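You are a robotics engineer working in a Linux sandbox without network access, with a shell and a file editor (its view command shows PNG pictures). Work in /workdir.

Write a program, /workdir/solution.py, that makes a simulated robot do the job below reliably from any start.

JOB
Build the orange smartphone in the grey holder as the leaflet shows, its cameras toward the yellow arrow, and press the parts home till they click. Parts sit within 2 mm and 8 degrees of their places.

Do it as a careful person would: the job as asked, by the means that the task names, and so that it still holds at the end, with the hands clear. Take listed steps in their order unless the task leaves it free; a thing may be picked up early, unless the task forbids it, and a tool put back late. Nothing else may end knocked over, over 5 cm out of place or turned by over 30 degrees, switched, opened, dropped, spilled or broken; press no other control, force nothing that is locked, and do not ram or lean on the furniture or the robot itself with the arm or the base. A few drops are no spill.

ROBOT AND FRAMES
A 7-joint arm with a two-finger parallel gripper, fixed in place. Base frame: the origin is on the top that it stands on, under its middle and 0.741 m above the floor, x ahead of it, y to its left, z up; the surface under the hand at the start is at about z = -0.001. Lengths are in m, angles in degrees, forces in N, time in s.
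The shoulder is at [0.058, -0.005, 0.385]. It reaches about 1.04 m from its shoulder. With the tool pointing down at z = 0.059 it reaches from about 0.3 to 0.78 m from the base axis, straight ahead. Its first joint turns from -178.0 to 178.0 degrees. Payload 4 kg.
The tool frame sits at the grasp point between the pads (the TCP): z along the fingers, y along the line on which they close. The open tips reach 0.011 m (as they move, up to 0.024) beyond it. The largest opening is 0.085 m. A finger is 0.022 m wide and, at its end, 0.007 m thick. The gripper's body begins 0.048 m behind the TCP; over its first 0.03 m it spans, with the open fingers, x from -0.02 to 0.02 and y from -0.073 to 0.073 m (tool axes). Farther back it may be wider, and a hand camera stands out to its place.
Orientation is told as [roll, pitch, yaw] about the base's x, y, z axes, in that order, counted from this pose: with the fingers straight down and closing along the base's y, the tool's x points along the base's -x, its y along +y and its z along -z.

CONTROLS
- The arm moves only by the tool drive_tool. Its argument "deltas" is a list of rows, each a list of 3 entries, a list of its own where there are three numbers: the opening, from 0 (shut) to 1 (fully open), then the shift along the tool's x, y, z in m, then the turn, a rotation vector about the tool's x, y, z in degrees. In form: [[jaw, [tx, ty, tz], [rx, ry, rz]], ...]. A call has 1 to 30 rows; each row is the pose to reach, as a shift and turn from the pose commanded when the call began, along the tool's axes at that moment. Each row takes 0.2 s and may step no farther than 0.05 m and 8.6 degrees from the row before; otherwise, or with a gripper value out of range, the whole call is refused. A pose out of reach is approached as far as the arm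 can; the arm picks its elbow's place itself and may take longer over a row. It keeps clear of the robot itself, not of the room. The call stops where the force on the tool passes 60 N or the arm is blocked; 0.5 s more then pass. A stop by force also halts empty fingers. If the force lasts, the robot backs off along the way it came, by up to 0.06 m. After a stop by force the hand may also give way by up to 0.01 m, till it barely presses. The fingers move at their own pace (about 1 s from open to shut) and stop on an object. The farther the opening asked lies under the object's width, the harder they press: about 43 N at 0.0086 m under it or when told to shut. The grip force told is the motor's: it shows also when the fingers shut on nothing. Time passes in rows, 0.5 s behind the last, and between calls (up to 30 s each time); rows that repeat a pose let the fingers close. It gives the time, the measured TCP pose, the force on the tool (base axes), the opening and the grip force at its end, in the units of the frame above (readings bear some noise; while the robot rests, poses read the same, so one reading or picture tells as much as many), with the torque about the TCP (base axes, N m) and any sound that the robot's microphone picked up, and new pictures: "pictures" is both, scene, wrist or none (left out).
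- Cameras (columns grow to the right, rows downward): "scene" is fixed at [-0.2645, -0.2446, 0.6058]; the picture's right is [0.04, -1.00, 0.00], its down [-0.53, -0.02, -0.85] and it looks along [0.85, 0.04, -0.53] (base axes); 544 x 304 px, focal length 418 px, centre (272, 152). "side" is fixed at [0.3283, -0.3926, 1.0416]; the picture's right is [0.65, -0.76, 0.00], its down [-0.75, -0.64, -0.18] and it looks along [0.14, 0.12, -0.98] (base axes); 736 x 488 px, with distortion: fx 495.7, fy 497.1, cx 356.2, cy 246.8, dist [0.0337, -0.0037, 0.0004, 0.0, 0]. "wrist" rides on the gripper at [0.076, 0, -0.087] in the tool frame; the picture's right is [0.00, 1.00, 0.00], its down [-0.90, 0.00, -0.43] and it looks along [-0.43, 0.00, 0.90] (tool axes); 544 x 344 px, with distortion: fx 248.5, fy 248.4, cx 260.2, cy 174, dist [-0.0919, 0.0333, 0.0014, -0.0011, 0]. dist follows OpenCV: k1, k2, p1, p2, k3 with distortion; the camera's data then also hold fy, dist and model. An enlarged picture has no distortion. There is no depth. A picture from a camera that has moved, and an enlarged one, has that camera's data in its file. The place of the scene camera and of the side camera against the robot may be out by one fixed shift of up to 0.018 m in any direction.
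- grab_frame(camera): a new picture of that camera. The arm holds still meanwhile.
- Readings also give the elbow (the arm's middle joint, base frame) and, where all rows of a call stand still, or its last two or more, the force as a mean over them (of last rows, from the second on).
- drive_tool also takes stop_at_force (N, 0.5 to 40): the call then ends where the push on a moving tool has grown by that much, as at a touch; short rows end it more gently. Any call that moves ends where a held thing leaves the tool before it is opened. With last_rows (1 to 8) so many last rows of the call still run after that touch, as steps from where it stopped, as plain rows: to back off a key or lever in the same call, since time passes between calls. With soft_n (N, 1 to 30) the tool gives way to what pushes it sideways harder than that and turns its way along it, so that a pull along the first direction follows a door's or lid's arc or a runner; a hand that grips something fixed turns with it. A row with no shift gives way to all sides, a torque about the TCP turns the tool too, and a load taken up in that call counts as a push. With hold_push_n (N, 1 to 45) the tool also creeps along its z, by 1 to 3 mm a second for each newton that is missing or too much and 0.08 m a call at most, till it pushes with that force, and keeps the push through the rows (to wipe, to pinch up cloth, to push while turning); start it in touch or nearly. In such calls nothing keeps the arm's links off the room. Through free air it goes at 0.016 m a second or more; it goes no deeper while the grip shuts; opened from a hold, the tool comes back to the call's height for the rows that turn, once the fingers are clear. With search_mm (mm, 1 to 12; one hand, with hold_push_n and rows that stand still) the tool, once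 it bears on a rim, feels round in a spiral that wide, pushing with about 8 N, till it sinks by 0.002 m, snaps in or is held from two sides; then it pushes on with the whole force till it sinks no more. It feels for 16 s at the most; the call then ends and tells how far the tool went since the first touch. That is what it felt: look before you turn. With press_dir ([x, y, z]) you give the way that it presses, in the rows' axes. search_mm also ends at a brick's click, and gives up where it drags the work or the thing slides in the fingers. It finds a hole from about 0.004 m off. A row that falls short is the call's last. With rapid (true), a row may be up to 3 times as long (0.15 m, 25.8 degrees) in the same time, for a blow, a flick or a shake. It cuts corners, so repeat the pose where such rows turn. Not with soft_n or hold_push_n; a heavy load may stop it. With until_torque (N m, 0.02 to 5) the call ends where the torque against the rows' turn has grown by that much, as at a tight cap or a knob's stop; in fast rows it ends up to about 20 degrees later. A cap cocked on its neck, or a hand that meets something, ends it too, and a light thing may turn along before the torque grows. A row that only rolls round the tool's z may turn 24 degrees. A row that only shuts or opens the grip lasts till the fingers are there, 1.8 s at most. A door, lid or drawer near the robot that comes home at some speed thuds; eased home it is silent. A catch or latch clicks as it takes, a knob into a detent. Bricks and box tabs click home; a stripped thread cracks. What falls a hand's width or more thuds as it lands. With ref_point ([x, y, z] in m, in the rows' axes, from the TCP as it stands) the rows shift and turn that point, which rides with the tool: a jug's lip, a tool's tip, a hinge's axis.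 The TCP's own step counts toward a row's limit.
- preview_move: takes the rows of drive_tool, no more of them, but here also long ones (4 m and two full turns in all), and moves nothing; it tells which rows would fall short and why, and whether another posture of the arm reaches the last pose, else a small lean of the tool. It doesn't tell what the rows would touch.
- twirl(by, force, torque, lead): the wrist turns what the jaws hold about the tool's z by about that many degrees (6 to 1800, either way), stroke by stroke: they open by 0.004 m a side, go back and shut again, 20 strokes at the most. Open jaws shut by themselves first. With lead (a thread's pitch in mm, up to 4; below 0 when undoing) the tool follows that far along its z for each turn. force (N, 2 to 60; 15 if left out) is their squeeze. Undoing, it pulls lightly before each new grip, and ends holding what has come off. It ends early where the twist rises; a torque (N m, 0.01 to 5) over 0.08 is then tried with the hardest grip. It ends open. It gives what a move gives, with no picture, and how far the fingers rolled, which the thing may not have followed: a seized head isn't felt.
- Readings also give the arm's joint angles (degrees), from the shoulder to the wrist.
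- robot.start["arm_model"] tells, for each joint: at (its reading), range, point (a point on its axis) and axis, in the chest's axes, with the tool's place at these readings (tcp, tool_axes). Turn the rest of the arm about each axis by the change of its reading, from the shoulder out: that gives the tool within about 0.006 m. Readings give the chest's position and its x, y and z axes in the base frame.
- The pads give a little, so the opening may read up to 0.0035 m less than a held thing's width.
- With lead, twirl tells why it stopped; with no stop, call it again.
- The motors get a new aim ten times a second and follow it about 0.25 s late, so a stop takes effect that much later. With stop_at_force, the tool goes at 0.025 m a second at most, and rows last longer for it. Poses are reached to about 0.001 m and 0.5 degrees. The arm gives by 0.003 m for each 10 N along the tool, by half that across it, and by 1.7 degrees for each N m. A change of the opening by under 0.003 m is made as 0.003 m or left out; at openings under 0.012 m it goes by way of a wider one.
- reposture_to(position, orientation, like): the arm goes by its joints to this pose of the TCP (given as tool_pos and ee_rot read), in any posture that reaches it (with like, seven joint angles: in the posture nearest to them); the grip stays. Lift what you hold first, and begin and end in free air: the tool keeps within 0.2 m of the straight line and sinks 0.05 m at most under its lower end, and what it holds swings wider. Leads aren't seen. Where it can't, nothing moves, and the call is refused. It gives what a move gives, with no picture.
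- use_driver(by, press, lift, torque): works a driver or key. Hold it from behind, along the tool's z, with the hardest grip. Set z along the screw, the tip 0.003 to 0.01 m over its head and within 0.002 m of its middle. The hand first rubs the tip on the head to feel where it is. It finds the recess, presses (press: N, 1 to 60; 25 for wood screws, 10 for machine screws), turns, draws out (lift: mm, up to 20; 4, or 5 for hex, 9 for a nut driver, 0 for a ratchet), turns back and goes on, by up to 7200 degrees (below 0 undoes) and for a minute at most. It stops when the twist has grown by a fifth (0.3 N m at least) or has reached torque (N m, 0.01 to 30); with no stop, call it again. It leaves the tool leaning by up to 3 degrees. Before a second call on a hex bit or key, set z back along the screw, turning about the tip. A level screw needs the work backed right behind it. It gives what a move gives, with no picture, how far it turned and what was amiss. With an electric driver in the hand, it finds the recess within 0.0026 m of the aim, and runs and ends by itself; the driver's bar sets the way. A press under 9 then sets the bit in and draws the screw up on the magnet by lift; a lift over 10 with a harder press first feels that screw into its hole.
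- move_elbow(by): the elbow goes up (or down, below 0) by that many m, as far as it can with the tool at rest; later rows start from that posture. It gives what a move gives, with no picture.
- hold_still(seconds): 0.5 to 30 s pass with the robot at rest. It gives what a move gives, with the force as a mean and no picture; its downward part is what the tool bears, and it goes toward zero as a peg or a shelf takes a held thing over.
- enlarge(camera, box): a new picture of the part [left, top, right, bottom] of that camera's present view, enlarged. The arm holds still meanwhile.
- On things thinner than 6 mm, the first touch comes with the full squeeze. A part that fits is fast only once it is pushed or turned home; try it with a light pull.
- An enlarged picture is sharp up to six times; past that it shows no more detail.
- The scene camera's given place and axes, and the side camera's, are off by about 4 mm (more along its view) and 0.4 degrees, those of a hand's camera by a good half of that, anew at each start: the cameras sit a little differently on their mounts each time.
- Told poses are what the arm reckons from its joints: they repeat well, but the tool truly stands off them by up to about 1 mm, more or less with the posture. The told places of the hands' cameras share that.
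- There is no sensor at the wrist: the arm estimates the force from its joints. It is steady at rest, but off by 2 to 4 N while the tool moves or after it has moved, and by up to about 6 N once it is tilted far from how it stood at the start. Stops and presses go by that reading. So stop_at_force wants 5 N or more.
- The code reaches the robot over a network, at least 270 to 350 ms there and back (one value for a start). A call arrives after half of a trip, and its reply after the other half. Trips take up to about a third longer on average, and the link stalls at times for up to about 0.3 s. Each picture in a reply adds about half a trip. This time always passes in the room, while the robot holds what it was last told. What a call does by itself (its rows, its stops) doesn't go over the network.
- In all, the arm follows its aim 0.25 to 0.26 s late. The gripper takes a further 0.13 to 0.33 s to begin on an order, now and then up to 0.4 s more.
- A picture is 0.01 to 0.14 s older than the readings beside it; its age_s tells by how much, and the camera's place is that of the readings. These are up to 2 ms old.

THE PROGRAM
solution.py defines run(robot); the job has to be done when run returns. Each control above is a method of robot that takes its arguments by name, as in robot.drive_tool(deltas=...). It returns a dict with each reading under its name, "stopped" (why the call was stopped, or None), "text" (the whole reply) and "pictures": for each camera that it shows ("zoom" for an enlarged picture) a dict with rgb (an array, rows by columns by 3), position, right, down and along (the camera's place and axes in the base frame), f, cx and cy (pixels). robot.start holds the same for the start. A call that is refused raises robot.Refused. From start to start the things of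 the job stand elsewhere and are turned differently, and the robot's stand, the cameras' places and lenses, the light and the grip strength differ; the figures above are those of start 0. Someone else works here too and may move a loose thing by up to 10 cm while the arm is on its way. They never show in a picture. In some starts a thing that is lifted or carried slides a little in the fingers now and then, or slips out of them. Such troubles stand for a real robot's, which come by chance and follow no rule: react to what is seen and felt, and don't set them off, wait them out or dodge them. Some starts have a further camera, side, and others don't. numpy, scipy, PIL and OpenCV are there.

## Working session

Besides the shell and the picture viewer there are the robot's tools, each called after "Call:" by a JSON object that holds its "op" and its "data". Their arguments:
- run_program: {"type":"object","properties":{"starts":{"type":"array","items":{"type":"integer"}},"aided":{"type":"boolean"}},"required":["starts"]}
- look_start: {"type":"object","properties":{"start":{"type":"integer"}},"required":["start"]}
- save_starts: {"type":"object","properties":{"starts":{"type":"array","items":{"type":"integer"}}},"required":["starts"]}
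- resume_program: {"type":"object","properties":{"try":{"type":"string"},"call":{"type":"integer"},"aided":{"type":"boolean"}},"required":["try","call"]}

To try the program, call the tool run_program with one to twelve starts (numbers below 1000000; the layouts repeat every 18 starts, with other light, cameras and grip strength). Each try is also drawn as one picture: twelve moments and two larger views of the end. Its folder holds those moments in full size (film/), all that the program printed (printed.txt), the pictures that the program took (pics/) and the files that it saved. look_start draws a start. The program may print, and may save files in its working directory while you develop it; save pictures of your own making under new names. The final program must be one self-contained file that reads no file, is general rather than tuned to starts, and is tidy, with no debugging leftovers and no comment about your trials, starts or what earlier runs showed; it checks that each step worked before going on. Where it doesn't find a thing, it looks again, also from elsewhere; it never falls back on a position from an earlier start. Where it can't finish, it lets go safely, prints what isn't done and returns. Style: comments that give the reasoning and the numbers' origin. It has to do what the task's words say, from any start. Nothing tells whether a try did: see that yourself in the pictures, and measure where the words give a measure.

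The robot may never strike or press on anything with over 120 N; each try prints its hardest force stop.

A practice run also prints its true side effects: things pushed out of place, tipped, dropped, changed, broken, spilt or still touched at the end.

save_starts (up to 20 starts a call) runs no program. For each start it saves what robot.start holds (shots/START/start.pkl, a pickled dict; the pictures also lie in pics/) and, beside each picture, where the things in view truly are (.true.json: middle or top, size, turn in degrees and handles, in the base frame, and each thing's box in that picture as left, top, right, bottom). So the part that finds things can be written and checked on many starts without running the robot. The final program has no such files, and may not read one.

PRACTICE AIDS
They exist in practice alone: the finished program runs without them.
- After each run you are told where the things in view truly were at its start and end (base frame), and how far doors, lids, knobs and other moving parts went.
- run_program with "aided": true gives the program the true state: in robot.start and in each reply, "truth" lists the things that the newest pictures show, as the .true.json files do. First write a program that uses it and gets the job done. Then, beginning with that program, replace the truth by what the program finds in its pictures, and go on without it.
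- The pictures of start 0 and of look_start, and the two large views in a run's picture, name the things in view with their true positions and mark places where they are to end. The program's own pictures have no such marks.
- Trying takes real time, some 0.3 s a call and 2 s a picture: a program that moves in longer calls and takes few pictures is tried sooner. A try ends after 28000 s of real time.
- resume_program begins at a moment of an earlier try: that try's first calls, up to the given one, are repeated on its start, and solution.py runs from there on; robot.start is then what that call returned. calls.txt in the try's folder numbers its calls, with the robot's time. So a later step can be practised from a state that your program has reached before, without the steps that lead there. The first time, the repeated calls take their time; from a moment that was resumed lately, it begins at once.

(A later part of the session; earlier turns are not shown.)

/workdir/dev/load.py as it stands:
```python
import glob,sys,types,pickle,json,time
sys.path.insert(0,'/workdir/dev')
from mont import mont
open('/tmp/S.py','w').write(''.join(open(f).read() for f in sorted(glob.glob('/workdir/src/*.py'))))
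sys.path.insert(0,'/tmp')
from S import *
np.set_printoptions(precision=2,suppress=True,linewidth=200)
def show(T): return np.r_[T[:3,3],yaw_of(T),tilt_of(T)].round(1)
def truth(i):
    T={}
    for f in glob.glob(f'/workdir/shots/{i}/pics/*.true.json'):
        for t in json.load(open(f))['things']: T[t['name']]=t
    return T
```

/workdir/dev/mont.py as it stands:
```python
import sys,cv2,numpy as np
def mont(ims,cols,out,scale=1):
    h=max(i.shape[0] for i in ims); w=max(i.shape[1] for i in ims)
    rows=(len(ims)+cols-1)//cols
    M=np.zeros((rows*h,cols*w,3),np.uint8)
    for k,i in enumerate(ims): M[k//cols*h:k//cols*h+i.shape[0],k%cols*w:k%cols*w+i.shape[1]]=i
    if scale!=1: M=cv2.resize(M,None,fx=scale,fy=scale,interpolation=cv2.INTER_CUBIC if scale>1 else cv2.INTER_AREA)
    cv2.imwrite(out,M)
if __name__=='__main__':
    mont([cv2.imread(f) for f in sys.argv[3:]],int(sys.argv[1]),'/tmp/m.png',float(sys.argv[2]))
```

View /workdir/leaflet.png

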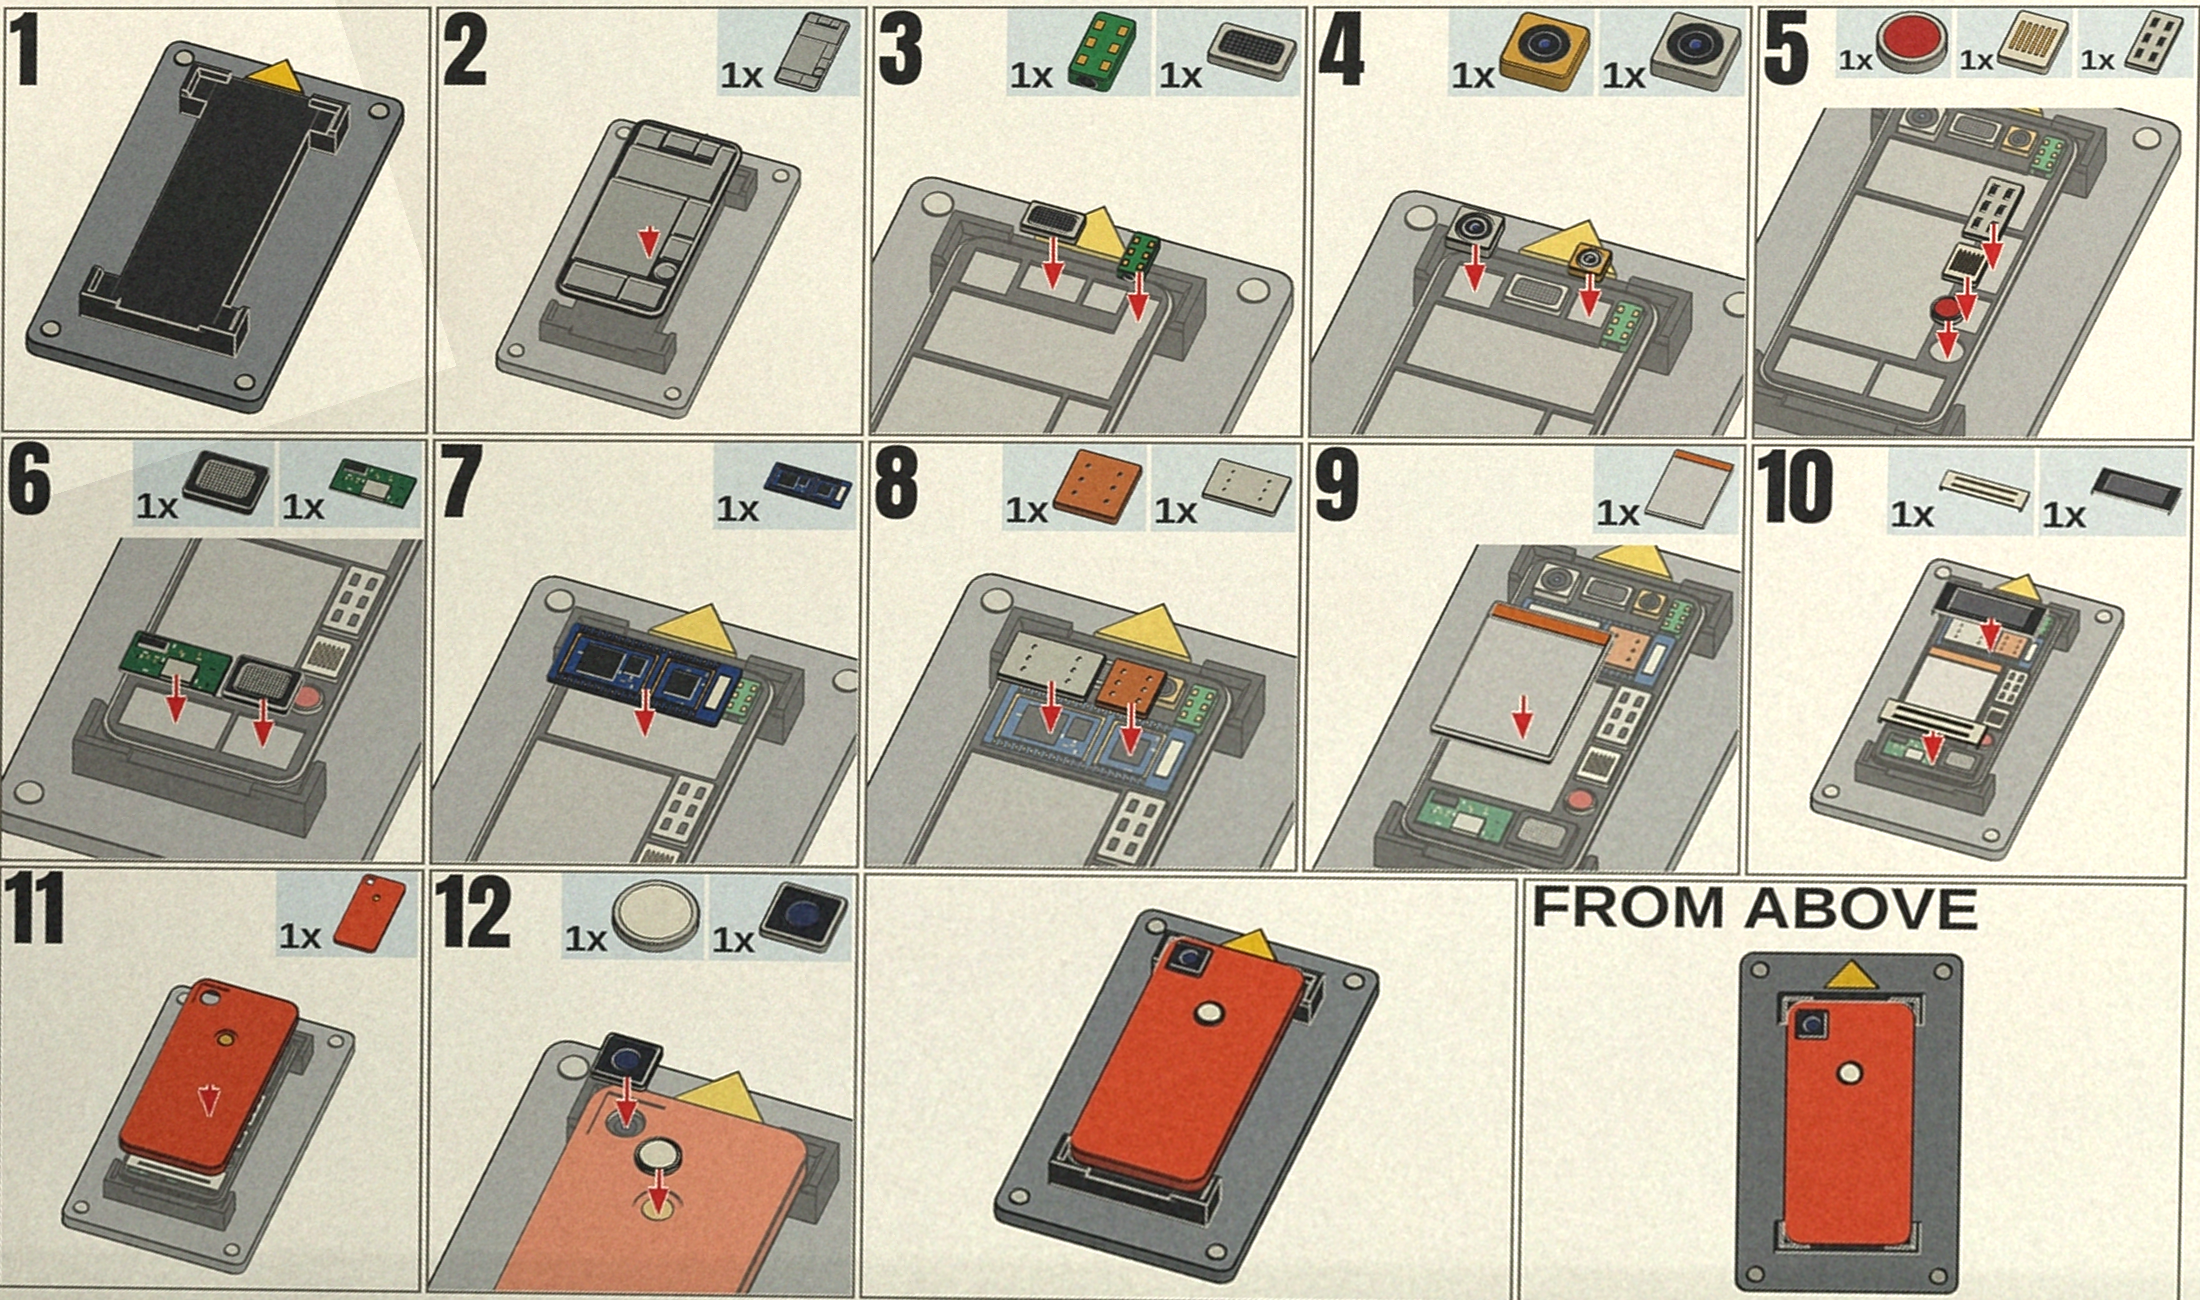

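View /workdir/start0/pics/000_side.png

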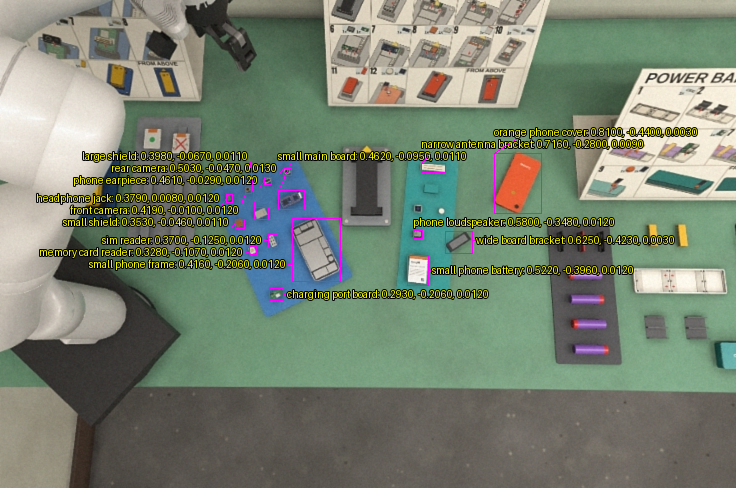

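```bash
cd /workdir && ls shots/0 shots/0/pics && python3 dev/mont.py 3 0.85 $(for i in 2 3 7 8 10 12 14 16 17; do ls shots/$i/pics/*side.png; done) && python3 - <<'E'
import pickle,numpy as np
s=pickle.load(open('/workdir/shots/0/start.pkl','rb'))
for k,v in s.items():
    if k!='pictures': print(k,':',str(v)[:900])
print({k:(v if k!='rgb' else 0) for k,v in s['pictures']['wrist'].items()})
E
head -c 1200 shots/0/pics/*side*.true.json
```

```text
shots/0:
pics
start.pkl

shots/0/pics:
000_scene.json
000_scene.png
000_scene.true.json
000_side.json
000_side.png
000_side.true.json
000_wrist.json
000_wrist.png
000_wrist.true.json
stopped : None
text : time: 0.0
tool_pos: [0.5396, 0.0666, 0.3165]
ee_rot: [0.0, -0.1, 0.0]
contact_force: [0.0, 0.0, 0.0]
ft_torque: [0.0, 0.0, 0.0]
opening: 0.0853
gripper_force: 0.0
joint angles: [-24.8, 40.3, -58.2, 85.1, 34.9, 73.9, 143.1]
elbow: [0.3, -0.12, 0.7088]
chest position: [0.0, -0.0001, 0.3848]
chest axes: [[1.0, 0.0003, 0.0], [-0.0003, 1.0, 0.0], [0.0, 0.0, 1.0]]
time : 0.0
tool_pos : [0.5396, 0.0666, 0.3165]
ee_rot : [0.0, -0.1, 0.0]
contact_force : [0.0, 0.0, 0.0]
ft_torque : [0.0, 0.0, 0.0]
opening : 0.0853
gripper_force : 0.0
joint angles : [-24.8, 40.3, -58.2, 85.1, 34.9, 73.9, 143.1]
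elbow : [0.3, -0.12, 0.7088]
chest position : [0.0, -0.0001, 0.3848]
chest axes : [[1.0, 0.0003, 0.0], [-0.0003, 1.0, 0.0], [0.0, 0.0, 1.0]]
arm_model : {'at': [-24.84, 40.31, -58.2, 85.15, 34.95, 73.89, 143.1], 'range': [[-175.0, 175.0], [-126.0, 126.0], [-175.0, 175.0], [2.0, 145.0], [-175.0, 175.0], [-117.0, 117.0], [-175.0, 175.0]], 'point': [[0.06, 0.0, -0.1283], [0.0577, -0.0049, 0.0], [0.1786, -0.0678, 0.1605], [0.2997, -0.1202, 0.3244], [0.4576, 0.0049, 0.2705], [0.539, 0.0662, 0.2414], [0.5393, 0.0664, 0.0739]], 'axis': [[0.0, 0.0, 1.0], [0.4201, 0.9075, 0.0], [-0.5871, 0.2718, -0.7626], [-0.3667, 0.7505, 0.5498], [-0.7688, -0.5773, 0.2752], [-0.6007, 0.7995, -0.0011], [-0.0025, -0.0005, 1.0]], 'slides': [False, False, False, False, False, False, False], 'tcp': [0.5397, 0.0665, -0.0681], 'tool_axes': [[-1.0, -0.0003, -0.0025], [-0.0003, 1.0, 0.0005], [0.0025, 0.0005, -1.0]]}
{'position': array([0.4649, 0.066 , 0.4045]), 'right': array([8.e-04, 1.e+00, 4.e-04]), 'down': array([ 9.015e-01, -8.000e-04,  4.327e-01]), 'along': array([ 0.4327, -0.    , -0.9015]), 'f': 248.5, 'cx': 260.2, 'cy': 174.0, 'fy': 248.4, 'dist': array([-0.0919,  0.0333,  0.0014, -0.0011,  0.    ]), 'model': 'radial', 'age_s': 0.021, 'rgb': 0}
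{"time_s": 0.0, "things": [{"name": "small phone frame", "centre": [0.416, -0.206, 0.012], "size": [0.059, 0.126, 0.004], "yaw": -24.0, "tilt": 0, "foot_top_z": [0.01, 0.014], "box": [292, 218, 340, 281]}, {"name": "phone earpiece", "centre": [0.461, -0.029, 0.012], "size": [0.015, 0.009, 0.003], "yaw": -24.0, "tilt": 0, "foot_top_z": [0.01, 0.013], "box": [264, 177, 271, 184]}, {"name": "headphone jack", "centre": [0.379, 0.008, 0.012], "size": [0.007, 0.014, 0.004], "yaw": -24.0, "tilt": 0, "foot_top_z": [0.01, 0.014], "box": [226, 194, 232, 202]}, {"name": "sim reader", "centre": [0.37, -0.125, 0.012], "size": [0.011, 0.024, 0.003], "yaw": -24.0, "tilt": 0, "foot_top_z": [0.01, 0.013], "box": [268, 234, 277, 247]}, {"name": "memory card reader", "centre": [0.328, -0.107, 0.012], "size": [0.011, 0.014, 0.003], "yaw": -24.0, "tilt": 0, "foot_top_z": [0.01, 0.013], "box": [249, 246, 256, 254]}, {"name": "phone loudspeaker", "centre": [0.58, -0.348, 0.012], "size": [0.019, 0.015, 0.004], "yaw": -55.0, "tilt": 0, "foot_top_z": [0.01, 0.014], "box": [413, 230, 422, 238]}, {"name": "rear camera", "centre": [0.503, -0.047, 0.013], "size": [0.012, 0.012, 0.005], "yaw": -24.0, "tilt": 0, 
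```

View /tmp/m.png

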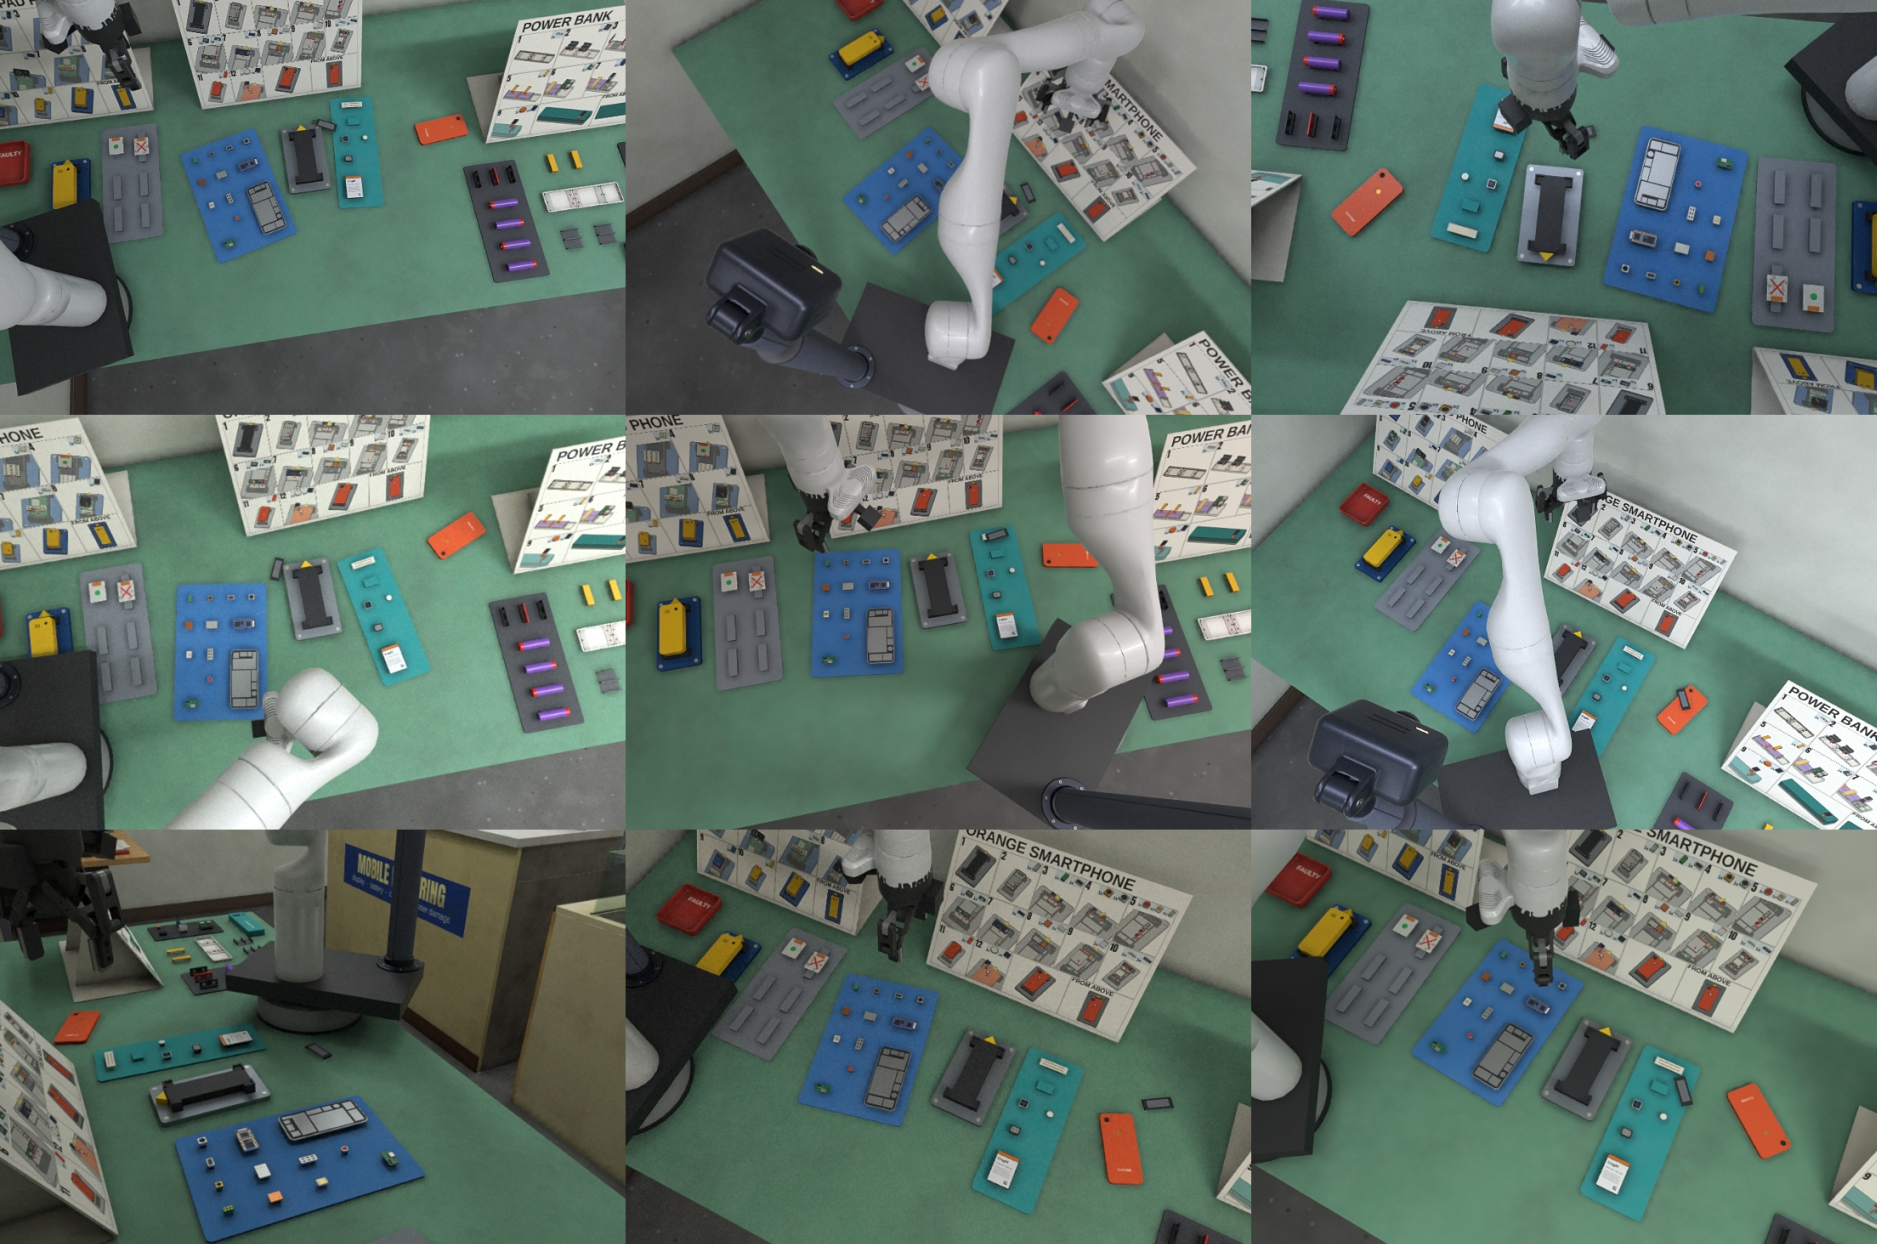

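```bash
cd /workdir && python3 - <<'E'
import sys; sys.path.insert(0,'dev')
from load import *
L=pickle.load(open('runs/006_start7/log.pkl','rb'))
L2=pickle.load(open('runs/007_start3/log.pkl','rb'))
ims=[L[i]['rgb'][...,::-1] for i in (0,3,58,60,62)]+[L2[i]['rgb'][...,::-1] for i in (0,1,3,4)]
mont(ims,3,'/tmp/m.png')
E
```

```text
(no output)
```

View /tmp/m.png

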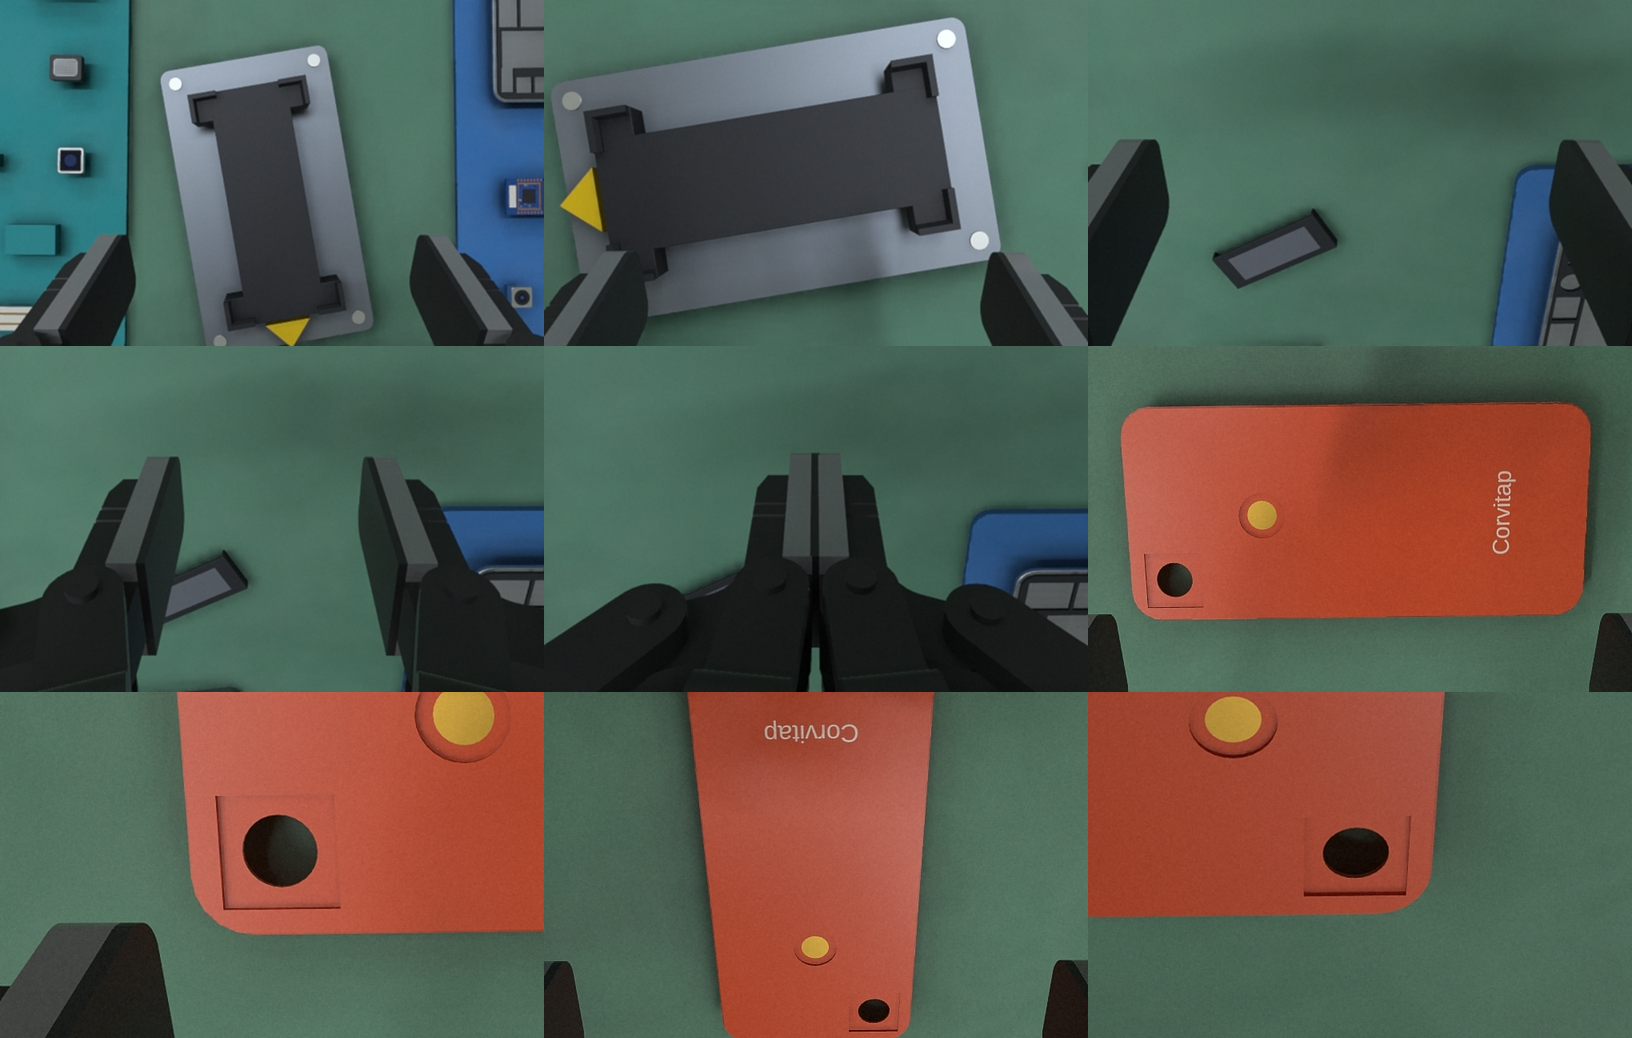

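```bash
cd /workdir && grep -h . runs/006_start7/printed.txt runs/007_start3/printed.txt | sed -e 's/cmd.* q / q /' | cut -c1-150 | awk 'NR%3==0' | head -30; grep -n -i repos runs/006_start7/calls.txt | head -3; head -12 runs/006_start7/calls.txt | cut -c1-200
```

```text
[-16.  49.   0.  84.  13.  47. -93.] t 8.5  q [-8.8, 48.9, 12.4, 84.4, 0.9, 46.4, -83.6]
[-26.  66.  -0.  56.  -7.  72. -25.] t 24.0  q [-27.9, 66.2, -3.8, 55.7, -3.5, 71.5, -26.5]
[-38.  36.  -1.  95. -33.  47.  95.] t 52.6  q [-37.6, 35.6, -1.0, 95.0, -32.8, 46.6, 95.3]
[  -3.   55.    4.   98.   58.   19. -103.] t 72.7  q [-3.0, 55.0, 4.5, 97.6, 57.0, 18.2, -102.7]
noik 36 45
[-37.  50.  -2. 104. -33.  24. -78.] t 109.1  q [-37.9, 50.1, -3.6, 104.3, -29.0, 23.5, -81.8]
[-29.  52.  -0. 103. -12.  43. -15.] t 126.6  q [-29.4, 52.3, -0.7, 103.3, -11.3, 43.2, -15.4]
[  18.   62.    0.   79.    8.   63. -167.] t 155.3  q [22.0, 62.0, 8.0, 79.4, 1.1, 63.1, -161.4]
[ -45.   54.  -28.  141.  -12.  -21. -103.] t 176.8  q [-46.8, 54.6, -31.3, 141.3, -19.6, -21.8, -96.1]
[   4.   53.    1.  111.   20.   40. -166.] t 185.7  q [12.2, 53.0, 12.2, 110.8, 5.9, 38.6, -152.1]
[-46.  63.  -1.  75. -35.  44. -73.] t 191.2  q [-56.1, 65.4, -20.9, 73.7, -8.8, 39.6, -90.7]
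[  14.   63.    0.   75.   10.   66. -164.] t 215.2  q [17.0, 63.2, 6.3, 75.7, 4.5, 64.9, -159.7]
[ -30.   49.  -13.  124. -115.    8.   -7.] t 242.8  q [-34.2, 50.2, -18.3, 124.0, -133.2, 4.5, 12.4]
[  16.   58.    0.   93.   10.   54. -168.] t 270.8  q [21.5, 57.8, 9.2, 92.7, 1.6, 53.7, -160.1]
noik 36.0 -20
[ -14.   57.    2.   99.   43.   36. -138.] t 300.0  q [-11.9, 56.8, 5.0, 99.5, 38.5, 34.8, -134.2]
[-33.  70.  -1.  56. -31.  48. -93.] t 317.7  q [-38.2, 71.2, -13.8, 55.7, -14.4, 45.4, -100.7]
[ -27.   68.    0.   55.   -0.   58. -118.] t 324.3  q [-25.1, 68.1, 4.9, 54.0, -5.1, 58.3, -115.4]
[-37.  68.  -1.  62. -32.  47. -86.] t 330.8  q [-42.4, 68.9, -12.9, 61.6, -17.2, 43.9, -95.0]
 t 339.8  q [-45.7, 43.3, 2.6, 113.0, -4.6, 23.8, -92.2]
 t 345.4  q [-45.1, 43.5, 3.1, 112.6, -4.4, 24.4, -92.5]
[-47.  41.   1. 135.  13.   8.  18.] t 28.5  q [-45.5, 41.4, 3.2, 135.3, 3.2, 7.7, 28.6]
zero d [0. 0. 0.] z 0.0797 [0.1, 0.0, -160.3] F [0.3, 1.4, -1.1] [-0.14, -0.08, -0.03] o 0.0852 0.0 dt 1.0 None
x0.1 d [0. 0. 0.] z 0.0797 [0.2, 0.0, -160.3] F [0.3, 1.4, -1.0] [-0.14, -0.08, -0.02] o 0.0852 0.0 dt 1.0 None
x0.3 d [0. 0. 0.] z 0.0797 [0.2, 0.0, -160.3] F [0.3, 1.4, -1.0] [-0.13, -0.09, -0.03] o 0.0852 0.1 dt 1.0 None
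x-0.3 d [-0.9 -0.5  0. ] z 0.0797 [0.2, 0.0, -160.3] F [0.7, 2.9, -0.3] [-0.34, 0.02, 0.05] o 0.0852 0.2 dt 1.0 None
x-1 d [-0.7 -0.7  0. ] z 0.0796 [0.2, 0.0, -160.3] F [-0.2, -0.5, 0.9] [0.13, -0.06, 0.02] o 0.0852 0.1 dt 1.0 None
x10 d [9.9 1.1 0.1] z 0.0795 [0.2, -0.1, -160.3] F [0.1, -0.6, -0.8] [0.02, -0.02, 0.15] o 0.0852 0.1 dt 1.0 None
z0.3 d [0. 0. 0.] z 0.0796 [0.1, 0.0, -160.3] F [0.1, -0.6, -0.8] [0.02, -0.02, 0.15] o 0.0852 0.0 dt 1.0 None
z3 d [-0.1 -0.   2.9] z 0.0741 [0.1, 0.0, -160.3] F [2.3, -1.0, -0.4] [0.15, 0.31, 0.2] o 0.0852 0.0 dt 1.0 None
8:8 13.8 s reposture_to
11:11 20.9 s reposture_to
16:16 32.1 s reposture_to
1 1.7 s drive_tool
2 3.7 s drive_tool
3 4.0 s enlarge
4 5.9 s drive_tool
5 6.2 s enlarge
6 8.5 s drive_tool
7 8.8 s enlarge
8 13.8 s reposture_to
9 14.9 s drive_tool
10 15.2 s enlarge
11 20.9 s reposture_to
12 22.1 s drive_tool
```

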